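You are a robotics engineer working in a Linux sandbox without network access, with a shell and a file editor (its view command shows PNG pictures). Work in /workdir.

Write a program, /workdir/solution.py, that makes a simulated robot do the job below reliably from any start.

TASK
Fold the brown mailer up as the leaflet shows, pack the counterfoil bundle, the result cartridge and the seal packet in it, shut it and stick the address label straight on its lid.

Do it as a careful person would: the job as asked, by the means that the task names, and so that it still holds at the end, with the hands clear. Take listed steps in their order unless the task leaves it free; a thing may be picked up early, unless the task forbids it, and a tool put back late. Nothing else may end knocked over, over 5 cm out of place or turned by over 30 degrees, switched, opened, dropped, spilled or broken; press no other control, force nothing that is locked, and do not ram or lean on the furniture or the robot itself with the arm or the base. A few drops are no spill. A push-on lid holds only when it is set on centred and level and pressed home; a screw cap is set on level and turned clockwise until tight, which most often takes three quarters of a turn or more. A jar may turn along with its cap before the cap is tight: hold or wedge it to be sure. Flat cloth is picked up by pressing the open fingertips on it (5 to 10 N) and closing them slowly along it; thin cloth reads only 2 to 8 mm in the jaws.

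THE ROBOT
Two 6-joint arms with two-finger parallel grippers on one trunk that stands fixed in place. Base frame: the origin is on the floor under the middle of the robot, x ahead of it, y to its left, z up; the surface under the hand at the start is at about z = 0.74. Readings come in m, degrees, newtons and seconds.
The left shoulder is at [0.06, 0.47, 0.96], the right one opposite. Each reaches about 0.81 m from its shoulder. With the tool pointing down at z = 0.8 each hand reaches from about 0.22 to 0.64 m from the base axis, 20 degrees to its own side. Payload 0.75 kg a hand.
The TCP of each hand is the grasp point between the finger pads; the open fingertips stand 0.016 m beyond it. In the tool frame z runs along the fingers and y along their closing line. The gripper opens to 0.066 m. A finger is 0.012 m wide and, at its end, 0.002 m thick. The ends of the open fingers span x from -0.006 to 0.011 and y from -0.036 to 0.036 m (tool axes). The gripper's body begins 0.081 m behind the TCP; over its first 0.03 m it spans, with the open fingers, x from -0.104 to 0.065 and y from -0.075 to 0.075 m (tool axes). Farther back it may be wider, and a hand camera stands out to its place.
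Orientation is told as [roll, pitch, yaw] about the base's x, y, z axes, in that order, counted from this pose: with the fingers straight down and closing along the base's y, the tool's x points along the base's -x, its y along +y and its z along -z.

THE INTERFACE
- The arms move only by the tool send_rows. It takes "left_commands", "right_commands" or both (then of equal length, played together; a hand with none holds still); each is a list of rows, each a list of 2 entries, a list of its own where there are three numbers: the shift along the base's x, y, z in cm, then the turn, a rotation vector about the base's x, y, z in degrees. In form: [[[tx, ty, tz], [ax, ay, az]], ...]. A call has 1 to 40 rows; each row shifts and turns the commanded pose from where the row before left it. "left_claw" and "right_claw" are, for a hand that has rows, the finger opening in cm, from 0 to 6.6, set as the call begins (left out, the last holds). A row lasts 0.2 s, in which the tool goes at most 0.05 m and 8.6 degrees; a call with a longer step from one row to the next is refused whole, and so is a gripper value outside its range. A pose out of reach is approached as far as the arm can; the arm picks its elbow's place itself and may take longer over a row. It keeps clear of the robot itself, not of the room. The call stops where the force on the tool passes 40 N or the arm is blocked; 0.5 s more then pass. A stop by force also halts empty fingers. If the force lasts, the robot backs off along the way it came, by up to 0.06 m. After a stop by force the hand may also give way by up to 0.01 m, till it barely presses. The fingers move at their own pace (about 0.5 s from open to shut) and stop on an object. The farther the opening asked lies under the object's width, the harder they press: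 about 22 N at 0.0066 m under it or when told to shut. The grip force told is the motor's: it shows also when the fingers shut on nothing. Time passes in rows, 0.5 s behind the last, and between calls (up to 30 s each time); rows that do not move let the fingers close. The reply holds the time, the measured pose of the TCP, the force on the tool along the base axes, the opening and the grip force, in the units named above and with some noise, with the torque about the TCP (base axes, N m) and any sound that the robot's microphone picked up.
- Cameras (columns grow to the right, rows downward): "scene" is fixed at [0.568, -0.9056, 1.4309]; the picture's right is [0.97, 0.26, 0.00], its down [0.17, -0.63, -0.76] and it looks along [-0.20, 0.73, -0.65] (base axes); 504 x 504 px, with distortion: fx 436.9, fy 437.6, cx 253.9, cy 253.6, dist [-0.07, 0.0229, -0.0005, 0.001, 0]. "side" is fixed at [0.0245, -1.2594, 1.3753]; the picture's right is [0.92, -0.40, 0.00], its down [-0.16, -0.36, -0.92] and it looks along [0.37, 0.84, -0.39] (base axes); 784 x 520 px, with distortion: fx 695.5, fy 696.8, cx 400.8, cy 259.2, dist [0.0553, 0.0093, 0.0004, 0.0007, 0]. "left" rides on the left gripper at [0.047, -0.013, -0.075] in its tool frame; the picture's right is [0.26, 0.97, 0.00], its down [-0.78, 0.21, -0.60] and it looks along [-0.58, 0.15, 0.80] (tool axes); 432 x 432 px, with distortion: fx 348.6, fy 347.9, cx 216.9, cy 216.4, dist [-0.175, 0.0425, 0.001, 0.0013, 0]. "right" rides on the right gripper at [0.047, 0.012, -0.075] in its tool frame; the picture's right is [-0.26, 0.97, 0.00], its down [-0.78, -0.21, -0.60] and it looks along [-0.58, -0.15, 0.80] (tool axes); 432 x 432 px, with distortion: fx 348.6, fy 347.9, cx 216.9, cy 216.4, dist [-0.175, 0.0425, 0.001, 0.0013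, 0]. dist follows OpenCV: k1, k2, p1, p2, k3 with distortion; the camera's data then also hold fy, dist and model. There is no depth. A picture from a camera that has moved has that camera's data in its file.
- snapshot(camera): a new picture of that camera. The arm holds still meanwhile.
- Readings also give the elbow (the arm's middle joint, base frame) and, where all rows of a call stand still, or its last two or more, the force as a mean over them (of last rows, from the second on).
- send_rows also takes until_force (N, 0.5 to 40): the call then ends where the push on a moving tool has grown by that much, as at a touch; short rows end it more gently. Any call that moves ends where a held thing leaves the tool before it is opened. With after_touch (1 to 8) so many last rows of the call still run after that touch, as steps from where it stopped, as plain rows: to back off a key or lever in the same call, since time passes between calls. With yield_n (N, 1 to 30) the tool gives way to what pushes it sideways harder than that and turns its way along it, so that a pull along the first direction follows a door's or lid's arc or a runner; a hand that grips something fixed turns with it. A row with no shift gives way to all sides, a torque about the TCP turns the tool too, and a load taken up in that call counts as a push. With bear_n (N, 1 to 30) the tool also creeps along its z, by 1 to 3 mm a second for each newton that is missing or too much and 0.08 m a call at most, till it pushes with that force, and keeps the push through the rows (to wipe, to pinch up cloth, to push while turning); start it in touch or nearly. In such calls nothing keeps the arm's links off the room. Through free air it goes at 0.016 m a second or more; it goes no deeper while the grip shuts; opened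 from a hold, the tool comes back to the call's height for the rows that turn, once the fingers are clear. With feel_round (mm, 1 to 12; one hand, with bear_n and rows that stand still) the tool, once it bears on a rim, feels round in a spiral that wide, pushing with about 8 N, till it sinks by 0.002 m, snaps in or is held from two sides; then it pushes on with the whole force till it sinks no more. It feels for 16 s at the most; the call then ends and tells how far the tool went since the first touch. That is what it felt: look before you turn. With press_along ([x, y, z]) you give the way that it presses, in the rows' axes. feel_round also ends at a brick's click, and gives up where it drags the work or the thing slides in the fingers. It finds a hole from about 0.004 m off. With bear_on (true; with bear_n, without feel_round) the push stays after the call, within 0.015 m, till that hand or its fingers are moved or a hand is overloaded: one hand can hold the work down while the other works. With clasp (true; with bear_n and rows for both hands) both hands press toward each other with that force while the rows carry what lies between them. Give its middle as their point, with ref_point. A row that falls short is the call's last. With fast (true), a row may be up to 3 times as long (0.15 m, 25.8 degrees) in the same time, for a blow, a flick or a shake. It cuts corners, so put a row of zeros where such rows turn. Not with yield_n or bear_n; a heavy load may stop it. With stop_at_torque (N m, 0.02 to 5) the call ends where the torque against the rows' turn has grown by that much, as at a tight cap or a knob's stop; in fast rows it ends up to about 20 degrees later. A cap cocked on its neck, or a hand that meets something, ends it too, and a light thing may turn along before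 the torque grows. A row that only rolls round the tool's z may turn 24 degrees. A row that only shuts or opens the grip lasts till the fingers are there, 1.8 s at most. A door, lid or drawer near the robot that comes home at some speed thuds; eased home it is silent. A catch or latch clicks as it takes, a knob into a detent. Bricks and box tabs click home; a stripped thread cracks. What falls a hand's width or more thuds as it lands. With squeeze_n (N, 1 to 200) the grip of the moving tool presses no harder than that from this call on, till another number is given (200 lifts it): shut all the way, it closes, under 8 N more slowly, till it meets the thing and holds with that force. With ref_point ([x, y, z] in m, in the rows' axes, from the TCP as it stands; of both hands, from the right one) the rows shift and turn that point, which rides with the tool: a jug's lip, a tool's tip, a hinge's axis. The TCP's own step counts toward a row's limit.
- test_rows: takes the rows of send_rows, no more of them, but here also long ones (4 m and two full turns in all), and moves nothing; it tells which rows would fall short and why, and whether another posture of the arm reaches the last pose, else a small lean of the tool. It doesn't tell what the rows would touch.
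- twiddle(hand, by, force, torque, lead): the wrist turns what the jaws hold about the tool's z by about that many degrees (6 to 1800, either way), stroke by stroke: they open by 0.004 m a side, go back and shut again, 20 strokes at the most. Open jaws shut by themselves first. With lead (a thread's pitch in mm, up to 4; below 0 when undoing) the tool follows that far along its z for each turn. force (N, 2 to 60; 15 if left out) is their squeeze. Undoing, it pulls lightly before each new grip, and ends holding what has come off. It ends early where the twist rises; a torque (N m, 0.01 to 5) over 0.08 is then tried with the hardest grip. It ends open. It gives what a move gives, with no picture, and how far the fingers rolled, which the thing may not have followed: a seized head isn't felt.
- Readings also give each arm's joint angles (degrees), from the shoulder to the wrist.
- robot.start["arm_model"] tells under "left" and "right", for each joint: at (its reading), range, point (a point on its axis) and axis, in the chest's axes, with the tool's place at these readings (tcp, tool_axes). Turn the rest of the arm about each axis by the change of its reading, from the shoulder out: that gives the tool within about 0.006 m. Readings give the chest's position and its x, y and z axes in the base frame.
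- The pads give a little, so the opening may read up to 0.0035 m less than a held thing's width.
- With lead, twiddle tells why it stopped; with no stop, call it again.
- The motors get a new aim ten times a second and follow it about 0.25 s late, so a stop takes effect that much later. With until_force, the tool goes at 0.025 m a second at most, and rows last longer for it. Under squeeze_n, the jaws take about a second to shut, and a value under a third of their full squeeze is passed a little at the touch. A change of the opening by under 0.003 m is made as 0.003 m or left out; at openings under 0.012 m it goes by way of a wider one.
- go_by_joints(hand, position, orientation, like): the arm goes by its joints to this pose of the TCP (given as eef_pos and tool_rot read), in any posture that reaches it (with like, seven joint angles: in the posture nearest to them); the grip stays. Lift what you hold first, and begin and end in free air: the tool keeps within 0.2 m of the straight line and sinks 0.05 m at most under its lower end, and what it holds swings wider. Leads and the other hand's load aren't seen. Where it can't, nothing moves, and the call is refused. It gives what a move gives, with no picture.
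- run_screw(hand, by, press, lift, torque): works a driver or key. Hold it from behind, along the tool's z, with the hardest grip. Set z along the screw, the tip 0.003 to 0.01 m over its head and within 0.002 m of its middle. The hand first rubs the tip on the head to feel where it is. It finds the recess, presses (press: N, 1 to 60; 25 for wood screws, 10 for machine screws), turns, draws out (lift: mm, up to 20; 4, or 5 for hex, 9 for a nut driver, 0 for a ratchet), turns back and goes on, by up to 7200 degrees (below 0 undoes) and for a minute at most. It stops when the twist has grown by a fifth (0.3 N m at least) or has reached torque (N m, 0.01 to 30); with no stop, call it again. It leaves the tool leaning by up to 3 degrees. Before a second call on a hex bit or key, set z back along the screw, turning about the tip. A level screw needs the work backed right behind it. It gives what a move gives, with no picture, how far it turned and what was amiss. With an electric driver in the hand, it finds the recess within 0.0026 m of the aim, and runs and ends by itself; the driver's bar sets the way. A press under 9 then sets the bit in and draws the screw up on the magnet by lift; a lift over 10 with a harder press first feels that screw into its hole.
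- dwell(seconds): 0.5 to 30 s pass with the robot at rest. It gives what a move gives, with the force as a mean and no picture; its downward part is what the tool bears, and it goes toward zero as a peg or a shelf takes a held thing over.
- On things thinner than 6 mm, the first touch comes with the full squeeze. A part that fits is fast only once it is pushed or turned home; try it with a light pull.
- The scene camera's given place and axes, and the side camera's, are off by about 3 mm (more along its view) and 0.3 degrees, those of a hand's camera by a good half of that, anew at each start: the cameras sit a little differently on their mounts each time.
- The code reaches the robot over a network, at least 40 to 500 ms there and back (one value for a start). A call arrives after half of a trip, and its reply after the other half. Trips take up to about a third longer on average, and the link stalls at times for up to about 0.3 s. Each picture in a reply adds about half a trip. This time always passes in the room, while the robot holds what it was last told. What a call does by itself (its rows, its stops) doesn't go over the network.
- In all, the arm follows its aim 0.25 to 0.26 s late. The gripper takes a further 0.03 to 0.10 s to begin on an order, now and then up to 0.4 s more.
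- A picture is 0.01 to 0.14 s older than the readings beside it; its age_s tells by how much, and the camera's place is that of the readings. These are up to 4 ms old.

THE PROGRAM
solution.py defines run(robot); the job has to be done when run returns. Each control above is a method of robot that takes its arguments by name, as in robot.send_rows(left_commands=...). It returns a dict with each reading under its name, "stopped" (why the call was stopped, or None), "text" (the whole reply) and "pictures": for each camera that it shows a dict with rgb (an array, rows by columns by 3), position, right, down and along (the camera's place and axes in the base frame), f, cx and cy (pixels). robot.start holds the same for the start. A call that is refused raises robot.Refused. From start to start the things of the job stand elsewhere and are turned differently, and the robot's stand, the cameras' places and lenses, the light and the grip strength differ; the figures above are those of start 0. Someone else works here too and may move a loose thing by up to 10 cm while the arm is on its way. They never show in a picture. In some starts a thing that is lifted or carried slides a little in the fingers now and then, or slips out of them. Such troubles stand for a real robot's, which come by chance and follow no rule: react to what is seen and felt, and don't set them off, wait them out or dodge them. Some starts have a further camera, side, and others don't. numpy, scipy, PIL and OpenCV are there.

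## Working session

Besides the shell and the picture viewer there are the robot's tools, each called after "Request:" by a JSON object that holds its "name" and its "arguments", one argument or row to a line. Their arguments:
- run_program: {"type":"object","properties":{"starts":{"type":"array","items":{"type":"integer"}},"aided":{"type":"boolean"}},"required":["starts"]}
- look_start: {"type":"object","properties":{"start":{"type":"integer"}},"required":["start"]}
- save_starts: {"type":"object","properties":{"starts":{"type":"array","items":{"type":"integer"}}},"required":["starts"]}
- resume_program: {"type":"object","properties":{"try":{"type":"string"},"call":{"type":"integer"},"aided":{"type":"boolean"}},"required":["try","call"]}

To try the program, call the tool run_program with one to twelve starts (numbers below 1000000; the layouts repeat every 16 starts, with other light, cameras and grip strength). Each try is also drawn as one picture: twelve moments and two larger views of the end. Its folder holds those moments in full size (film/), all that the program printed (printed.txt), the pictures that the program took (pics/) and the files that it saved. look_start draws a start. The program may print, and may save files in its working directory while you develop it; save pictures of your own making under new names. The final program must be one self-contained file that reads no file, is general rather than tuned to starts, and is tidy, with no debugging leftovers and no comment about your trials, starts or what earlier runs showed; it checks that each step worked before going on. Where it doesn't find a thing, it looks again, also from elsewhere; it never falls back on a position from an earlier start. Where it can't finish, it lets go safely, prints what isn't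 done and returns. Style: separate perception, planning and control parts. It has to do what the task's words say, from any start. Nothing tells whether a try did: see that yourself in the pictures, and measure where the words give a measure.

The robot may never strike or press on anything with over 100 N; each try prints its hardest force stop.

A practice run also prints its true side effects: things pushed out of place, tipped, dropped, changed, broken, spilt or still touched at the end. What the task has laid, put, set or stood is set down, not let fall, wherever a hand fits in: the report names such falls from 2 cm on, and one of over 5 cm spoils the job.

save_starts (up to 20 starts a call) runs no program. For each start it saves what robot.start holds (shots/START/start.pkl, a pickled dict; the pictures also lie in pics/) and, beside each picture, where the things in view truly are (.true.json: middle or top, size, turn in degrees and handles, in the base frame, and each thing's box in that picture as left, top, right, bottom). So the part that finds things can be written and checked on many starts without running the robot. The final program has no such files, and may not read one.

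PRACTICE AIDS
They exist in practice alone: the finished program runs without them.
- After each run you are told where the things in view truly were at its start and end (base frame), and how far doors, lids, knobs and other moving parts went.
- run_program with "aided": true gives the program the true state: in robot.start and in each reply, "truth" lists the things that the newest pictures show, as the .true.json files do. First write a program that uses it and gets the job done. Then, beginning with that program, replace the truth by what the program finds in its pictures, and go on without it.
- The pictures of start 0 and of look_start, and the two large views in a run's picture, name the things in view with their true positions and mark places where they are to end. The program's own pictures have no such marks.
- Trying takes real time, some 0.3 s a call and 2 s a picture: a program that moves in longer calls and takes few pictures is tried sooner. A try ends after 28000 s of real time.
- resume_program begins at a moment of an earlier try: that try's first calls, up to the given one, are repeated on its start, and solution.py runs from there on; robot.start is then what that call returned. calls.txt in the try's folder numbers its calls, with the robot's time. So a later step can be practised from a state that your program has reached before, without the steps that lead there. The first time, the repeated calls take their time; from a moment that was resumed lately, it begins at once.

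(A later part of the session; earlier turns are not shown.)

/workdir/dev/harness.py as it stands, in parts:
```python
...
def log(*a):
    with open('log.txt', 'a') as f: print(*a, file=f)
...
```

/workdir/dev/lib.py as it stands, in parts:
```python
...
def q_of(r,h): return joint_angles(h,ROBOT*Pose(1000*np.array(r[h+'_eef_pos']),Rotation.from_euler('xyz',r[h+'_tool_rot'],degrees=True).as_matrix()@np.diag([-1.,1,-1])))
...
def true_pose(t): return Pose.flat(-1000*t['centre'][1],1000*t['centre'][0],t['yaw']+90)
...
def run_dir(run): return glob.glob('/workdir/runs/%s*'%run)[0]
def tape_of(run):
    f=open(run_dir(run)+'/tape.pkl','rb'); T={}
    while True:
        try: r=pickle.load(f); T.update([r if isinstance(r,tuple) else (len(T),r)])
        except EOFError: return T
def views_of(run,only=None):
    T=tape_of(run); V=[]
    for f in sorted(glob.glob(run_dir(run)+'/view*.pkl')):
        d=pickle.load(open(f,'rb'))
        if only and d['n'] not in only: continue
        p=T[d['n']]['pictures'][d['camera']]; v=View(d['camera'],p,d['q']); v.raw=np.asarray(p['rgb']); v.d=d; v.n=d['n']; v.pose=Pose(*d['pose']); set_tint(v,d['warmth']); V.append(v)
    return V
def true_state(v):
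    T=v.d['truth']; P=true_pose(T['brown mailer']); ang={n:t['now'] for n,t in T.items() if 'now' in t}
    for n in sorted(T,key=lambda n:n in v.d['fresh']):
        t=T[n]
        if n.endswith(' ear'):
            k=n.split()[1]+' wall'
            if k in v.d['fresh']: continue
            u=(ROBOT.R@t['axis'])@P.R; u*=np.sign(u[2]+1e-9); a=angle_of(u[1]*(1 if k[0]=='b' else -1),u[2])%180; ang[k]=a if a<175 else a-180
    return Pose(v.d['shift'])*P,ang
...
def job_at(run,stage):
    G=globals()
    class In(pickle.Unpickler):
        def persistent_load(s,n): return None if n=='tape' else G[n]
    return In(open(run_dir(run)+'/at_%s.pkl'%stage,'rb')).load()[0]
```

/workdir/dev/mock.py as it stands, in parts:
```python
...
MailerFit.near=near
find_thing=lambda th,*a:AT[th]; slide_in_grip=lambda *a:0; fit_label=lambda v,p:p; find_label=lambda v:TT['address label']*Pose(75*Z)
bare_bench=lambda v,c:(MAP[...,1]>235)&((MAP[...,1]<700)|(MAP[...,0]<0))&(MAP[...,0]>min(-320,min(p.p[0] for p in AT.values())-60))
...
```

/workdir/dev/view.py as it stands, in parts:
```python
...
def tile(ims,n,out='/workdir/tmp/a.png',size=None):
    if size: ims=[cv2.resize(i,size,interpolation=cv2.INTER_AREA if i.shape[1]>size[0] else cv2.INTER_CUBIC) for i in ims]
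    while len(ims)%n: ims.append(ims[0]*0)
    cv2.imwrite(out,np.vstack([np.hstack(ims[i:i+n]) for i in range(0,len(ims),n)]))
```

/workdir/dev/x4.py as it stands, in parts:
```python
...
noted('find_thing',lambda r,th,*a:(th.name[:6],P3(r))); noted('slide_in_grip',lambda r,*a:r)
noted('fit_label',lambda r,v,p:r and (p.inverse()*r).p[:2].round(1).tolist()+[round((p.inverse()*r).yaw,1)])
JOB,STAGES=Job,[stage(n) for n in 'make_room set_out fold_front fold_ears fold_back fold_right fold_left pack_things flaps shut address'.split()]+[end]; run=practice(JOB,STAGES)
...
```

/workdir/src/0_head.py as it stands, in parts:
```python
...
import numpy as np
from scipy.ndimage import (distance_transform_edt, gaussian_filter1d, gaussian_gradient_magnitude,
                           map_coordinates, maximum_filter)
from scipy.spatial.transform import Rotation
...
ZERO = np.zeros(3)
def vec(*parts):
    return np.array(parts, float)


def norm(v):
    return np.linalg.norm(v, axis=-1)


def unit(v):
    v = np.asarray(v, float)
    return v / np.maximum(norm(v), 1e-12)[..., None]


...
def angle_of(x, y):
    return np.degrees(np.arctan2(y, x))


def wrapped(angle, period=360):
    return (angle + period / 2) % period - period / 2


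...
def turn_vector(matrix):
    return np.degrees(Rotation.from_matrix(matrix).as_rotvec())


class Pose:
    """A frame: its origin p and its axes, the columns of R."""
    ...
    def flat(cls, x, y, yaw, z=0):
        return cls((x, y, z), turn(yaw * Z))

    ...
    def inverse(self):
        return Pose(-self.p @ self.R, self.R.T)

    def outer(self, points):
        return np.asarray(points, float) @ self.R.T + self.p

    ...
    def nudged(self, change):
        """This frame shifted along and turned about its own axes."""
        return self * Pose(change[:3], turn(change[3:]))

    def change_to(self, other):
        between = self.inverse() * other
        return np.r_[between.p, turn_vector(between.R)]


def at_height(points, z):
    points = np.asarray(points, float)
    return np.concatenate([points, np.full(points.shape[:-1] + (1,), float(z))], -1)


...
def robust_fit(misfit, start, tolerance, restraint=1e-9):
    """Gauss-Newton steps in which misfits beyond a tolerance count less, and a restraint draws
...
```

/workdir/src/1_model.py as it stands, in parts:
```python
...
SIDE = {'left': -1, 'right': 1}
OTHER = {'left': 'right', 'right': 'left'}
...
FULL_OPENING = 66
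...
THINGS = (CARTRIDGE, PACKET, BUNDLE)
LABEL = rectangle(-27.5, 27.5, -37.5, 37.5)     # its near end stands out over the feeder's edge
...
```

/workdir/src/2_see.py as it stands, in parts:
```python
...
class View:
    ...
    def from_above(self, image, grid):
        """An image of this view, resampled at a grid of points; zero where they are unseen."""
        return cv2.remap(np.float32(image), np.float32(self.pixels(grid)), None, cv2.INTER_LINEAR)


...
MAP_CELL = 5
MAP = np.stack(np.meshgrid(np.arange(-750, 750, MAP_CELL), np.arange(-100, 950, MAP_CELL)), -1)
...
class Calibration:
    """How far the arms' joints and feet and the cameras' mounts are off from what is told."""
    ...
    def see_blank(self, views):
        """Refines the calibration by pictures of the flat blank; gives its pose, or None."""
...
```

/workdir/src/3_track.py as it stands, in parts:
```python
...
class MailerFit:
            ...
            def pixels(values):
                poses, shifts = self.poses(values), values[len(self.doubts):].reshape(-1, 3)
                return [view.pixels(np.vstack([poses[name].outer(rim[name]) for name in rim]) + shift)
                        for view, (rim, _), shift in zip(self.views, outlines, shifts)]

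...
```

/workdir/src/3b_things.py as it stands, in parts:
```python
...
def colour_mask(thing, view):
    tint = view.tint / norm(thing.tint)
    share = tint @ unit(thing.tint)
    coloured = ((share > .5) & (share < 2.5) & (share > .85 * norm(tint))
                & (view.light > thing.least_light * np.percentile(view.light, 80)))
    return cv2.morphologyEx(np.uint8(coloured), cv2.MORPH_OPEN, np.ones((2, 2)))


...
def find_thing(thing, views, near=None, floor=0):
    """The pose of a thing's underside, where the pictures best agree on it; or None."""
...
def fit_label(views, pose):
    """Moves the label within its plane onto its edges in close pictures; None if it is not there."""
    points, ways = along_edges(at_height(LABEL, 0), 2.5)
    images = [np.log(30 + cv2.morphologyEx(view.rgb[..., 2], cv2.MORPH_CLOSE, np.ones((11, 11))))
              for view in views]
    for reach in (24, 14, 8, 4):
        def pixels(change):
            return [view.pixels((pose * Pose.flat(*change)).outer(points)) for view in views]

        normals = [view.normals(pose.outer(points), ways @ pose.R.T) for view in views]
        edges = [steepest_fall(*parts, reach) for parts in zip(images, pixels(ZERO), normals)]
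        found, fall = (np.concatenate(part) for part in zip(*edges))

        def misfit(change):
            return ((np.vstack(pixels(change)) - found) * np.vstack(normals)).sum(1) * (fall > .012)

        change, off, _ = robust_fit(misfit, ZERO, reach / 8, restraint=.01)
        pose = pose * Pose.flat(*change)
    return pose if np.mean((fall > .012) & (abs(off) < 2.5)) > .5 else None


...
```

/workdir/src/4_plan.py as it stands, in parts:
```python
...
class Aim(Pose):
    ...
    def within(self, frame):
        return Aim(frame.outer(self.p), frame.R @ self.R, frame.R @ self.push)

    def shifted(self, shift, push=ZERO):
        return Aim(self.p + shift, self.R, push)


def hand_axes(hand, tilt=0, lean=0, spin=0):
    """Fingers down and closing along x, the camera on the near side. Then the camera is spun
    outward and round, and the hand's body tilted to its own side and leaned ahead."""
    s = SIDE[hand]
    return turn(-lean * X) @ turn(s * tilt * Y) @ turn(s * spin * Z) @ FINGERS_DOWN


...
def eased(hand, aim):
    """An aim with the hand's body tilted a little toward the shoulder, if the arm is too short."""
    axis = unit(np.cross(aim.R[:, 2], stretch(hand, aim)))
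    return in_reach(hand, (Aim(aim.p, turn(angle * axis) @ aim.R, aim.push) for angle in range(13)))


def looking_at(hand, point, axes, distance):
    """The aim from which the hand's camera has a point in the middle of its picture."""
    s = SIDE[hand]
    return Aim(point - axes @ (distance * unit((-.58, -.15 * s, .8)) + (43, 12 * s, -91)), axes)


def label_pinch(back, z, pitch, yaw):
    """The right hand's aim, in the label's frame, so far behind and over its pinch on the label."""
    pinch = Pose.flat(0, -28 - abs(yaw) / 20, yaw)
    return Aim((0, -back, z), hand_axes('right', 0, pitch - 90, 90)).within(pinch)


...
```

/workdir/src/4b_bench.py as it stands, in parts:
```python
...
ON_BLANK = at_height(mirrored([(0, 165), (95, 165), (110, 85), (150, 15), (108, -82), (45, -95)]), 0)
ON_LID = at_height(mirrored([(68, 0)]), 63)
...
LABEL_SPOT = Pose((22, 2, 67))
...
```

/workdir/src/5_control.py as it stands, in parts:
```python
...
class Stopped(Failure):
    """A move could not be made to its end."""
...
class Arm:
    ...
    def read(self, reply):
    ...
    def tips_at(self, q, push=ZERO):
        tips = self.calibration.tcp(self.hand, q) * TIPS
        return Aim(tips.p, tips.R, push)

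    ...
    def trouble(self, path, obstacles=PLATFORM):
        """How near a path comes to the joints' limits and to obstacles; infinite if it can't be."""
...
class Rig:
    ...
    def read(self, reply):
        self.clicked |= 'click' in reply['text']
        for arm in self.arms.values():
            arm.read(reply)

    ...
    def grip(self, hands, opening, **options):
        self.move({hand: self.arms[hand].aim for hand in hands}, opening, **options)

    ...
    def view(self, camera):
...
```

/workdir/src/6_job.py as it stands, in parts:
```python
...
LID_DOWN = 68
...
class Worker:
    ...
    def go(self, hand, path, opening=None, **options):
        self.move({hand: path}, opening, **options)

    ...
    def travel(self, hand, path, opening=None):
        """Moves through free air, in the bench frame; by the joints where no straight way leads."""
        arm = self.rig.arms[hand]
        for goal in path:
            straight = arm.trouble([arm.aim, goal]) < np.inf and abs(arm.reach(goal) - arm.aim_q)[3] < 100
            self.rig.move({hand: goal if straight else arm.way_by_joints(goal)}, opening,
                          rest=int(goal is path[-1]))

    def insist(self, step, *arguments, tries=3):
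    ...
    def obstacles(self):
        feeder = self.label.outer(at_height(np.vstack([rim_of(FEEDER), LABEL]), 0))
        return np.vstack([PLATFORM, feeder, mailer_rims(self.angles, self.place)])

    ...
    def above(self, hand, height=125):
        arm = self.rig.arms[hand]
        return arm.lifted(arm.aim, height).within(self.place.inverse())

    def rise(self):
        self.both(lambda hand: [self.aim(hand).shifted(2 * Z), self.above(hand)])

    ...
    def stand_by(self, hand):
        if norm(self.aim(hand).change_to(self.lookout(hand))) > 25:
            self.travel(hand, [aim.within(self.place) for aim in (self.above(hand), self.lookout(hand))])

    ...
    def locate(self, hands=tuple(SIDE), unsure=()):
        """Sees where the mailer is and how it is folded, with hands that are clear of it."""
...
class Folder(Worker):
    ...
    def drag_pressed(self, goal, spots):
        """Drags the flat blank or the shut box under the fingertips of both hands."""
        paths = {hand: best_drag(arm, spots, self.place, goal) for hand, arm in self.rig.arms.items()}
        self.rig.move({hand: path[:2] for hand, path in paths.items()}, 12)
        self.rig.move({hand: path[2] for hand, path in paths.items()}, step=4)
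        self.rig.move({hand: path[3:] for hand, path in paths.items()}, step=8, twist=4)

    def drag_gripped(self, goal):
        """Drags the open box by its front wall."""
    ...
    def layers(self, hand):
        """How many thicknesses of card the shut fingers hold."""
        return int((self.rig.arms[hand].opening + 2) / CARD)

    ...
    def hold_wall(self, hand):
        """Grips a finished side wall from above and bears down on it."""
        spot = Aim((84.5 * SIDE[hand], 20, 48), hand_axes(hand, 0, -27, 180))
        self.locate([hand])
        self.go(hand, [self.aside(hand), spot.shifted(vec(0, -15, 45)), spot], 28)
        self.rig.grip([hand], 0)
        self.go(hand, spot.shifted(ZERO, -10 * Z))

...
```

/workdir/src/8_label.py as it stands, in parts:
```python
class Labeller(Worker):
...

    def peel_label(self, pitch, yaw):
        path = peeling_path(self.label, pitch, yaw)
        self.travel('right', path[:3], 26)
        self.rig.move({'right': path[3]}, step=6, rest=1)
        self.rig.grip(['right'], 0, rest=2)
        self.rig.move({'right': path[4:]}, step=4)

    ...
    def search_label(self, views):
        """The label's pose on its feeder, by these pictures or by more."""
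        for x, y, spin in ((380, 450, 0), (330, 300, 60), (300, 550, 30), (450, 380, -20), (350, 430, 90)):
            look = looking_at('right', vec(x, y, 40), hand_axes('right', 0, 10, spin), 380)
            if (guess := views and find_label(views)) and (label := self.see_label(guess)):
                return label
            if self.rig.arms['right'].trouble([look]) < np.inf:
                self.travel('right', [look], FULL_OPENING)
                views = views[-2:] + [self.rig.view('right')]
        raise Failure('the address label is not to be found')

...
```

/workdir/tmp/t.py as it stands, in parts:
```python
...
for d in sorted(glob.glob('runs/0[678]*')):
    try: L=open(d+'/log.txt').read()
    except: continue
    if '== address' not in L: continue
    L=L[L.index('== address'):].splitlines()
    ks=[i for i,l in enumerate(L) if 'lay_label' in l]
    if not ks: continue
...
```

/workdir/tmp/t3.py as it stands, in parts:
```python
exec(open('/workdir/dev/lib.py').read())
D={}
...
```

```bash
cd /workdir && cat dev/view.py | head -20; cat > tmp/lab.py <<'E'
exec(open('/workdir/dev/lib.py').read())
D=[]
for run in '077_start26 078_start31 078_start35 078_start43 078_start44 085_start33 085_start39 085_start40 085_start45 085_start46 085_start54'.split():
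    L=open(run_dir(run)+'/log.txt').read(); L=L[L.index('== address'):].splitlines()
    ns=[int(l.split()[0]) for l in L if 'lay_label' in l]
    V=views_of(run,range(ns[0]-8,ns[-1]+60)); T=tape_of(run)
    held=[v for v in V if ns[0]<v.n<ns[-1]][0]; last=[v for v in V if v.n>ns[-1] and v.camera=='left'][0]; loc=[v for v in V if v.n<ns[0]][-1]
    job=job_at(run,'end'); arm=job.rig.arms['right']
    pick=[int(l.split()[0]) for l in L if 'peel_label' in l][-2]
    tip=lambda n:arm.tips_at(q_of(T[n],'right'))
    f=job.label.R.T@tip(pick).R[:,2]; yaw=round(angle_of(f[1],-f[0])/8)*8
    D.append(dict(run=run,held=held,last=last,loc=loc,place=job.place,yaw=yaw,tips=tip(held.n-1),down=tip(held.n+1),truth=last.d['truth']))
    tr=last.d['truth']; print(run,yaw,tr['address label']['yaw']-tr['brown mailer']['yaw'],'pitch',round(np.degrees(np.arcsin(-f[2]))),'boxerr',round(job.place.yaw-90-tr['brown mailer']['yaw'],1),'turn',job.place.R.T@turn_vector(D[-1]['down'].R@D[-1]['tips'].R.T))
pickle.dump(D,open('tmp/lab.pkl','wb'))
ims=[]
for d in D:
    v=d['held']; h=d['tips']*label_pinch(0,0,-5,d['yaw']).inverse(); s=fit_label([v],h)
    im=cv2.resize(v.raw[...,::-1],None,fx=3,fy=3,interpolation=cv2.INTER_CUBIC)
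    cv2.polylines(im,[np.int32(16*(3*v.pixels(s.outer(at_height(LABEL,0)))+1))],True,(0,255,0),1,cv2.LINE_AA,4)
    x,y=np.int32(3*v.pixels(s.p)); ims.append(im[y-240:y+240,x-240:x+240])
tile([ims[k] for k in (5,6,7,9,10,0)],3,size=(400,400))
E
python3 tmp/lab.py
```

```text
import sys,glob,pickle,cv2,numpy as np
def shots(run):
    d=glob.glob('/workdir/runs/%03d_*'%int(run))[0]
    return [pickle.load(open(f,'rb')) for f in sorted(glob.glob(d+'/shot*.pkl'))]
def bright(im):
    im=im[:,:,::-1].astype(np.float32)/255
    return np.ascontiguousarray((np.clip(im*1.15,0,1)**.7*255).astype(np.uint8))
def tile(ims,n,out='/workdir/tmp/a.png',size=None):
    if size: ims=[cv2.resize(i,size,interpolation=cv2.INTER_AREA if i.shape[1]>size[0] else cv2.INTER_CUBIC) for i in ims]
    while len(ims)%n: ims.append(ims[0]*0)
    cv2.imwrite(out,np.vstack([np.hstack(ims[i:i+n]) for i in range(0,len(ims),n)]))
077_start26 -24 -3.0 pitch 25 boxerr -0.0 turn [0.1  0.14 0.06]
078_start31 0 0.0 pitch 24 boxerr -0.2 turn [-0.13  0.09  1.41]
078_start35 -8 -1.0 pitch 24 boxerr -0.9 turn [-0.24 -0.   -0.85]
078_start43 8 -1.0 pitch 24 boxerr -0.2 turn [ 0.16 -0.13 -5.07]
078_start44 0 -1.0 pitch 24 boxerr -0.4 turn [0.15 0.18 0.36]
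085_start33 -56 -3.0 pitch 26 boxerr 0.9 turn [-0.18  0.16 -2.3 ]
085_start39 -56 -4.0 pitch 36 boxerr -0.1 turn [ 0.42  0.33 -2.02]
085_start40 48 3.0 pitch 25 boxerr 0.8 turn [ 0.43 -0.22  1.  ]
085_start45 0 0.0 pitch 24 boxerr -0.1 turn [ 0.12  0.06 -1.08]
085_start46 0 3.0 pitch 25 boxerr -0.2 turn [0.23 0.1  0.39]
085_start54 -32 -4.0 pitch 25 boxerr -0.1 turn [ 0.16  0.01 -0.28]
```

View /workdir/tmp/a.png

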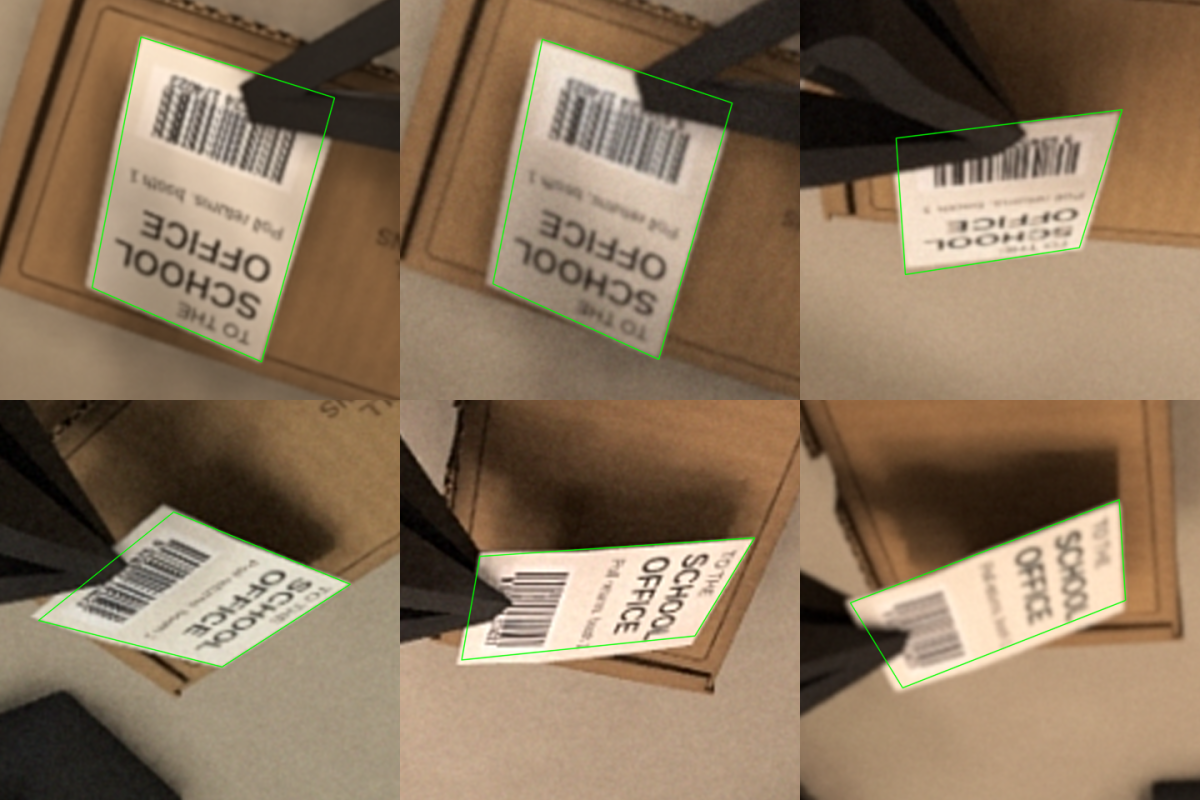

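```bash
cd /workdir && sed -n 20,142p src/0_head.py | grep -v '^$' | sed -n 1,200p | grep -A45 "^class Pose"; grep -n "def robust_fit" -A18 src/*.py | cut -d- -f3-
```

```text
class Pose:
    """A frame: its origin p and its axes, the columns of R."""
    def __init__(self, p, R=np.eye(3)):
        self.p, self.R = np.asarray(p, float), R
    @classmethod
    def flat(cls, x, y, yaw, z=0):
        return cls((x, y, z), turn(yaw * Z))
    @property
    def yaw(self):
        return angle_of(*self.R[:2, 0])
    def __mul__(self, inner):
        return Pose(self.p + self.R @ inner.p, self.R @ inner.R)
    def inverse(self):
        return Pose(-self.p @ self.R, self.R.T)
    def outer(self, points):
        return np.asarray(points, float) @ self.R.T + self.p
    def inner(self, points):
        return (np.asarray(points, float) - self.p) @ self.R
    def nudged(self, change):
        """This frame shifted along and turned about its own axes."""
        return self * Pose(change[:3], turn(change[3:]))
    def change_to(self, other):
        between = self.inverse() * other
        return np.r_[between.p, turn_vector(between.R)]
def at_height(points, z):
    points = np.asarray(points, float)
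    return np.concatenate([points, np.full(points.shape[:-1] + (1,), float(z))], -1)
def mirrored(half):
    return half + [(-x, y) for x, y in half[::-1]]
def rectangle(left, right, near, far):
    return vec((right, far), (right, near), (left, near), (left, far))
def along_edges(corners, spacing, closed=True):
    """Points spread along a polyline, and the line's direction at each."""
    corners = np.asarray(corners, float)
    ends = np.roll(corners, -1, 0) if closed else corners[1:]
    points, ways = [], []
    for a, b in zip(corners, ends):
        count = int(norm(b - a) / spacing)
        if count >= 2:
            points += [a + (b - a) * (k + .5) / count for k in range(count)]
            ways += [unit(b - a)] * count
    return np.array(points), np.array(ways)
def robust_fit(misfit, start, tolerance, restraint=1e-9):
    """Gauss-Newton steps in which misfits beyond a tolerance count less, and a restraint draws
    the values to zero. Gives the best values, their misfits and the Jacobian."""
    values = np.array(start, float)

    """Gauss-Newton steps in which misfits beyond a tolerance count less, and a restraint draws
    the values to zero. Gives the best values, their misfits and the Jacobian."""
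    values = np.array(start, float)
    for _ in range(2):
        off = misfit(values)
        slopes = np.array([misfit(values + d) - off for d in 1e-3 * np.eye(len(values))]).T / 1e-3
        step = np.zeros(len(values))
        for power in (.5, .5, .5, .5, .5, .5, .75, .75, 1, 1, 1, 1):
            weighted = slopes.T / (1 + ((off + slopes @ step) / tolerance)**2)**power
            step = -np.linalg.solve(weighted @ slopes + restraint * np.eye(len(values)),
                                    weighted @ off + restraint * values)
        values = values + step
    return values, misfit(values), slopes
```

```bash
cd /workdir && ./ed 3b <<'E'
def fit_label(views, pose):
    """Moves the label within its plane onto its edges in close pictures; None if it is not there."""
=====
def fit_label(views, pose, level=True):
    """Moves the label onto its edges in close pictures; None if it is not there."""
    restraint = vec(.01, .01, 1e6, 1e6, 1e6, .01) if level else vec(.01, .01, .1, .1, .1, .01)
#####
            return [view.pixels((pose * Pose.flat(*change)).outer(points)) for view in views]
=====
            return [view.pixels(pose.nudged(change).outer(points)) for view in views]
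#####
        change, off, _ = robust_fit(misfit, ZERO, reach / 8, restraint=.01)
        pose = pose * Pose.flat(*change)
=====
        change, off, _ = robust_fit(misfit, np.zeros(6), reach / 8, restraint)
        pose = pose.nudged(change)
E
cat > tmp/lab2.py <<'E'
exec(open('/workdir/dev/lib.py').read())
D=pickle.load(open('tmp/lab.pkl','rb')); ims=[]
ly=lambda P:angle_of(*P.R[:2,1])-90
for d in D:
    v=d['held']; h=d['tips']*label_pinch(0,0,-5,d['yaw']).inverse(); s0=fit_label([v],h); s=fit_label([v],h,False)
    tr=v.d['truth']; B=d['place'].inverse(); turned=(d['place'].R.T@turn_vector(d['down'].R@d['tips'].R.T))[2]; e=d['truth']
    print(d['run'],d['yaw'],'true',tr['address label']['yaw']-tr['brown mailer']['yaw'],'needed %.1f'%(e['address label']['yaw']-e['brown mailer']['yaw']-turned),'model %.1f flat %.1f free %.1f'%(ly(B*h),ly(B*s0),ly(B*s)),h.change_to(s).round(1),(B*s).p.round())
    im=cv2.resize(v.raw[...,::-1],None,fx=3,fy=3,interpolation=cv2.INTER_CUBIC)
    cv2.polylines(im,[np.int32(16*(3*v.pixels(s.outer(at_height(LABEL,0)))+1))],True,(0,255,0),1,cv2.LINE_AA,4)
    x,y=np.int32(3*v.pixels(s.p)); ims.append(im[y-240:y+240,x-240:x+240])
tile([ims[k] for k in (5,6,7,9,10,0)],3,size=(300,300))
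E
python3 tmp/lab2.py
```

```text
Traceback (most recent call last):
  File "/workdir/tmp/lab2.py", line 5, in <module>
    v=d['held']; h=d['tips']*label_pinch(0,0,-5,d['yaw']).inverse(); s0=fit_label([v],h); s=fit_label([v],h,False)
                                                                        ~~~~~~~~~^^^^^^^
  File "<string>", line 727, in fit_label
  File "<string>", line 724, in pixels
  File "<string>", line 94, in nudged
  File "<string>", line 59, in turn
cv2.error: OpenCV(4.12.0) /io/opencv/modules/calib3d/src/calibration_base.cpp:131: error: (-2:Unspecified error) in function 'void cv::Rodrigues(cv::InputArray, cv::OutputArray, cv::OutputArray)'
> Input matrix must be 1x3 or 3x1 for a rotation vector, or 3x3 for a rotation matrix:
>     '((srcSz == Size(3, 1) || srcSz == Size(1, 3)) && srccn == 1) || (srcSz == Size(1, 1) && srccn == 3) || (srcSz == Size(3, 3) && srccn == 1)'
> where
>     'srcSz' is [1 x 0]
```

```bash
cd /workdir && sed -i 's/zip(images, pixels(ZERO), normals)/zip(images, pixels(np.zeros(6)), normals)/' src/3b_things.py && python3 tmp/lab2.py
```

```text
077_start26 -24 true -3.0 needed -3.1 model 1.7 flat 1.6 free 0.3 [-1.4 -0.5  3.5 -1.2 -2.8 -1.6] [ 20.  -0. 103.]
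078_start31 0 true -1.0 needed -1.4 model 0.4 flat -1.1 free -1.0 [ 0.3 -3.3  3.5  0.6 -0.1 -1.3] [ 18.  -3. 107.]
078_start35 -8 true 1.0 needed -0.2 model 1.1 flat 2.0 free 1.9 [ 1.8 -3.3  3.   0.7 -1.1  0.8] [ 23.  -4. 104.]
078_start43 8 true 5.0 needed 4.1 model -0.6 flat 4.6 free 4.6 [-2.4 -1.6  3.3  0.3  1.2  4.7] [ 18.  -3. 103.]
078_start44 0 true 0.0 needed -1.4 model -0.0 flat -0.4 free -0.3 [ 0.8 -0.7  2.6  0.9 -0.2 -0.2] [ 23.  -1. 103.]
085_start33 -56 true 0.0 needed -0.7 model 2.5 flat 4.5 free 2.9 [ 3.  -1.4  4.5 -3.1 -4.3 -0.5] [ 24.  -1. 112.]
085_start39 -56 true -1.0 needed -2.0 model 2.1 flat 4.2 free 3.3 [ 1.4  1.9  5.  -4.1 -3.8 -0. ] [ 24.   4. 110.]
085_start40 48 true 1.0 needed 2.0 model -2.8 flat -3.9 free -2.9 [  2.3 -11.3   8.7  -2.8  -8.5   1. ] [ 24.  -8. 116.]
085_start45 0 true 2.0 needed 1.1 model 0.2 flat 1.5 free 1.8 [-0.4 -1.1  3.3  0.7 -0.1  1.4] [ 22.  -2. 106.]
085_start46 0 true 1.0 needed 2.6 model 0.3 flat -0.2 free 0.8 [-1.2 -1.6  3.3  1.1  0.4  0.5] [ 21.  -2. 105.]
085_start54 -32 true -2.0 needed -3.7 model 2.8 flat 2.6 free 0.3 [ 2.4 -0.1  2.1 -0.7 -3.2 -2.5] [ 22.  -1. 103.]
```

```bash
cd /workdir && sed -i 's/^ly=.*/ly=lambda P:P.yaw/' tmp/lab2.py && python3 tmp/lab2.py | cut -c1-90; sed -i 's/vec(.01, .01, .1, .1, .1, .01)/vec(.01, .01, .1, .01, .01, .01)/' src/3b_things.py; python3 tmp/lab2.py | cut -c50-
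```

```text
077_start26 -24 true -3.0 needed -3.1 model -1.9 flat -2.0 free -2.3 [-1.4 -0.5  3.5 -1.2 
078_start31 0 true -1.0 needed -1.4 model 0.4 flat -0.9 free -0.7 [ 0.3 -3.3  3.5  0.6 -0.
078_start35 -8 true 1.0 needed -0.2 model -0.6 flat 0.2 free 0.6 [ 1.8 -3.3  3.   0.7 -1.1
078_start43 8 true 5.0 needed 4.1 model 0.8 flat 5.2 free 4.7 [-2.4 -1.6  3.3  0.3  1.2  4
078_start44 0 true 0.0 needed -1.4 model 0.1 flat -0.1 free -0.0 [ 0.8 -0.7  2.6  0.9 -0.2
085_start33 -56 true 0.0 needed -0.7 model -2.0 flat 0.2 free -1.4 [ 3.  -1.4  4.5 -3.1 -4
085_start39 -56 true -1.0 needed -2.0 model -2.5 flat -0.2 free -1.4 [ 1.4  1.9  5.  -4.1 
085_start40 48 true 1.0 needed 2.0 model 2.2 flat 1.0 free 6.1 [  2.3 -11.3   8.7  -2.8  -
085_start45 0 true 2.0 needed 1.1 model 0.3 flat 1.4 free 1.7 [-0.4 -1.1  3.3  0.7 -0.1  1
085_start46 0 true 1.0 needed 2.6 model 0.3 flat -0.0 free 0.6 [-1.2 -1.6  3.3  1.1  0.4  
085_start54 -32 true -2.0 needed -3.7 model -1.7 flat -1.9 free -2.9 [ 2.4 -0.1  2.1 -0.7 
flat -2.0 free -2.3 [-1.4 -0.5  3.5 -1.3 -2.8 -1.6] [ 20.  -0. 103.]
t -0.9 free -0.7 [ 0.3 -3.3  3.5  0.6 -0.1 -1.3] [ 18.  -3. 107.]
at 0.2 free 0.6 [ 1.8 -3.3  3.   0.7 -1.1  0.8] [ 23.  -4. 104.]
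5.2 free 4.7 [-2.4 -1.6  3.3  0.3  1.2  4.7] [ 18.  -3. 103.]
 -0.1 free -0.0 [ 0.8 -0.7  2.6  0.9 -0.2 -0.2] [ 23.  -1. 103.]
lat 0.2 free -1.4 [ 3.  -1.4  4.5 -3.1 -4.3 -0.5] [ 24.  -1. 112.]
flat -0.2 free -1.4 [ 1.4  1.9  4.9 -4.1 -3.9 -0. ] [ 24.   4. 110.]
 1.0 free 6.1 [  2.3 -11.3   8.7  -2.8  -8.6   1. ] [ 24.  -8. 116.]
1.4 free 1.7 [-0.4 -1.1  3.3  0.7 -0.1  1.4] [ 22.  -2. 106.]
-0.0 free 0.6 [-1.2 -1.6  3.3  1.1  0.4  0.5] [ 21.  -2. 105.]
flat -1.9 free -2.9 [ 2.4 -0.1  2.2 -0.7 -3.2 -2.5] [ 22.  -1. 103.]
```

```bash
cd /workdir && ./ed 8 <<'E'
        for axes in (hand_axes('left', 11, 28, 0), far_end.R @ hand_axes('left', 5, 0, 60),
.....
        spot = LABEL_SPOT * (seen.inverse() * hanging)
=====
        off = self.held_label(yaw)
        if not off:
            return False
        spot = LABEL_SPOT * Pose.flat(*off.p[:2], off.yaw).inverse()
#####
    def lay_label(self, yaw):
=====
    def held_label(self, yaw):
        """The pinched label's pose over its spot on the lid; None if it is not seen there."""
        spot = self.place * LABEL_SPOT
        for angles in ((30, 18, -75), (5, 0, 60), (12, 0, 0)):
            look = looking_at('left', spot.p + 30 * Z, hand_axes('left', *angles), 245)
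            self.travel('left', [eased('left', look)])
            hanging = self.rig.arms['right'].tips * label_pinch(0, 0, -5, yaw).inverse()
            if seen := fit_label([self.rig.view('left')], hanging, level=False):
                return spot.inverse() * seen
        return None

    def lay_label(self, yaw):
E
./ed 3b <<'E'
    restraint = vec(.01, .01, 1e6, 1e6, 1e6, .01) if level else vec(.01, .01, .1, .01, .01, .01)
=====
    restraint = .01 + vec(0, 0, 1, 1, 1, 0) * (1e6 if level else .1)
#####
def slide_in_grip(
=====
def glimpses(thing, views):
    """The places within reach where most of a thing's colour shows, the likeliest first."""
    seen = sum(view.from_above(colour_mask(thing, view), at_height(MAP, thing.size[2] / 2)) for view in views)
    blobs = gaussian_filter(seen, 15 / MAP_CELL) - 2 * gaussian_filter(seen, 60 / MAP_CELL)
    peaks = ((blobs == maximum_filter(blobs, 100 // MAP_CELL)) & (blobs > .08)
             & (abs(MAP - (0, 450)) < (650, 250)).all(-1))
    return list(MAP[peaks][np.argsort(-blobs[peaks])][:2])


def slide_in_grip(
E
sed -i 's/from scipy.ndimage import (distance_transform_edt, gaussian_filter1d, gaussian_gradient_magnitude,/from scipy.ndimage import (distance_transform_edt, gaussian_filter, gaussian_filter1d,/; s/^                           map_coordinates, maximum_filter/                           gaussian_gradient_magnitude, map_coordinates, maximum_filter/' src/0_head.py; sed -n 15,17p src/0_head.py; grep -n "MAP_CELL =" src/*.py
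./ed 7 <<'E'
    def search(self, thing):
.....
        self.things[thing] = self.things[thing] or find_thing(thing, [self.rig.view('scene')])
=====
    def look_at_bench(self, spot):
        """A picture of a place on the bench, in a list; an empty one if no hand gets there."""
        for hand, spin in product(sorted(SIDE, key=lambda hand: -SIDE[hand] * spot[0]), (60, 20, 100)):
            look = looking_at(hand, at_height(spot, 0), hand_axes(hand, 0, 0, spin), 330)
            if self.rig.arms[hand].trouble([look], self.obstacles()) < 2:
                self.stand_by(OTHER[hand])
                self.travel(hand, [self.above(hand, 170).within(self.place), look], FULL_OPENING)
                return [self.rig.view(hand)]
        return []

    def search(self, thing, views=()):
        """Where a thing was last seen or, if it is lost, where it shows now."""
        views, visited = list(views), []
        while not self.things[thing]:
            spots = [spot for spot in (views and glimpses(thing, views)) + list(SEARCH_SPOTS)
                     if all(norm(spot - other) > 40 for other in visited)]
            if not spots:
                break
            visited.append(spots[0])
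            views += self.look_at_bench(spots[0])
            self.things[thing] = find_thing(thing, views[-1:])
        self.things[thing] = self.things[thing] or find_thing(thing, [self.rig.view('scene')])
E
./ed 6 <<'E'
CALIBRATION_LOOKS = (
=====
SEARCH_SPOTS = vec(*((s * x, y) for x, y in ((300, 400), (230, 540), (430, 540), (330, 290), (480, 370), (130, 470))
                     for s in SIDE.values()))
CALIBRATION_LOOKS = (
#####
    def slide_to(self, goal, tolerance=7):
.....
    def keep_in_place
=====
    def slide_mailer(self, goal, tolerance):
        """Whether the mailer is seen at a goal; if not, it is dragged toward it."""
        self.rise()
        self.locate()
        if norm(goal.p - self.place.p) < tolerance and abs(wrapped(goal.yaw - self.place.yaw)) < tolerance / 3:
            return True
        if self.locked and self.lid_angle < LID_DOWN:
            self.drag_gripped(goal)
        else:
            self.drag_pressed(goal, ON_LID if self.locked else ON_BLANK)
        return False

    def slide_to(self, goal, tolerance=7):
        self.insist(self.slide_mailer, goal, tolerance, tries=7)

    def keep_in_place
#####
        self.rig.grip([hand], 0)
        self.go(hand, spot.shifted(ZERO, -10 * Z))

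    def let_go
=====
        self.rig.grip([hand], 0)
        if not self.layers(hand):
            raise Stopped('a side wall was missed')
        self.go(hand, spot.shifted(ZERO, -10 * Z))
        return True

    def let_go
E
./ed 9 <<'E'
        self.hold_wall('right')
=====
        self.insist(self.hold_wall, 'right')
#####
self.search(thing).outer
=====
self.search(thing, views).outer
E
./ed 5 <<'E'
                if q is None or q[4] < 9:
=====
                if q is None or q[1] > 67 or q[4] < 9:
#####
abs(q[2:] - (88, 0, 65, 0)) - (48, 150, 40, 150), 20 - gap]
=====
abs(q[1:] - (0, 88, 0, 65, 0)) - (58, 48, 150, 40, 150), 20 - gap]
E
cat > tmp/t.py <<'E'
exec(open('/workdir/dev/lib.py').read())
print(hand_axes('left',30,18,-75)@unit((-.58,.15,.8)))
for d in sorted(glob.glob('runs/08[5]*')+glob.glob('runs/078*')):
    V=views_of(d[5:],range(28)); c=Calibration()
    for v in V: v.pose=v.told
    c.see_blank(V); tr=V[-1].d['truth']
    print(d[5:],[[int(norm(g-true_pose(tr[t.name]).p[:2])) for g in glimpses(t,V)] for t in THINGS])
E
python3 tmp/t.py; grep -h hold_wall runs/085*/log.txt | cut -c1-90 | awk 'NR%3==2' | head -6
```

```text
from scipy.ndimage import (distance_transform_edt, gaussian_filter, gaussian_filter1d,
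                           gaussian_gradient_magnitude, map_coordinates, maximum_filter)
from scipy.spatial.transform import Rotation
src/2_see.py:101:MAP_CELL = 5
[-0.12 -0.3  -0.95]
078_start20 [[15, 963], [25], [22, 1032]]
078_start24 [[18], [16], [17]]
078_start29 [[30], [33], [15]]
078_start30 [[19], [23], [10, 948]]
078_start31 [[22], [31], [19]]
078_start35 [[18], [28], [14]]
078_start43 [[33], [25], [15]]
078_start44 [[23], [15], [7, 231]]
085_start32 [[22], [15], [13]]
085_start33 [[24], [19], [18, 383]]
085_start36 [[15, 952], [17], [26, 1031]]
085_start39 [[20], [25], [29]]
085_start40 [[20], [21], [12]]
085_start45 [[30], [29], [14]]
085_start46 [[19], [31], [20, 944]]
085_start54 [[29], [31], [16, 484]]
299 hold_wall |R 83,22,47 e1,1,-1 F2,-2,1 w9 | 
279 hold_wall |R 84,22,46 e1,1,-2 F5,-4,2 w8 | 
330 hold_wall |R 84,20,48 e0,1,0 F6,-3,1 w8 | 
303 hold_wall |R 85,17,47 e2,-1,-1 F5,-4,2 w9 | 
268 hold_wall |R 85,20,48 e1,0,0 F4,-1,2 w9 | 
341 hold_wall |R 83,23,45 e1,0,-3 F5,-3,3 w9 | 
```

```bash
cd /workdir && python3 - <<'E'
exec(open('/workdir/dev/lib.py').read())
for a in ((37,0,-75),(36,6,-65),(34,5,-70)): print(hand_axes('left',*a)@unit((-.58,.15,.8)))
E
sed -i 's/((30, 18, -75), (5, 0, 60)/((36, 5, -65), (5, 0, 60)/' src/8_label.py; sed -i "s/noted('fit_label',lambda r,v,p:/noted('fit_label',lambda r,v,p,**k:/" dev/x4.py; sed -n 8,14p dev/x4.py; sed -i 's/fit_label=lambda v,p:p/fit_label=lambda v,p,**k:p/' dev/mock.py; ./build x4; ./mockall
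```

```text
[ 0.    0.01 -1.  ]
[-0.01  0.   -1.  ]
[-0.05 -0.03 -1.  ]
    if tape.truth: tape.shift=Pose(job.place.p-true_pose(tape.truth['brown mailer']).p)
    log('shift',tape.shift.p.round(1),[len(s) for s in job.rig.calibration.sightings],'blank',P3(job.place),'things',[P3(p) for p in job.things.values()],'label',P3(job.label),'route',job.plan and [P3(p) for p in job.plan.route+[job.plan.work_place]]); return r
Job.survey=survey
def noted(name,show):
    f=globals()[name]
    def g(*a,**k): r=f(*a,**k); log('   ..',name,show(r,*a)); return r
    globals()[name]=g
```

```bash
cd /workdir && for n in 0 1 8 2; do python3 dev/mock.py $n 3 25 | grep -e label -e mock -e EXC -e joint -e REACH; done
```

```text
mock 527 calls 1014 s ['0,402,0', '0,372,0']
  hands send<held_label 21 495 f-0 dummy row 8
mock 527 calls 1032 s ['0,402,0', '0,372,0']
  hands send<held_label 11 495 f-0 dummy row 8
mock 534 calls 1043 s ['0,402,0', '0,372,0']
  hands send<lay_label 9 509 cam f-0 row 2
mock 523 calls 996 s ['0,402,0', '0,372,0']
  hands send<lay_label 13 498 cam f-0 row 2
```

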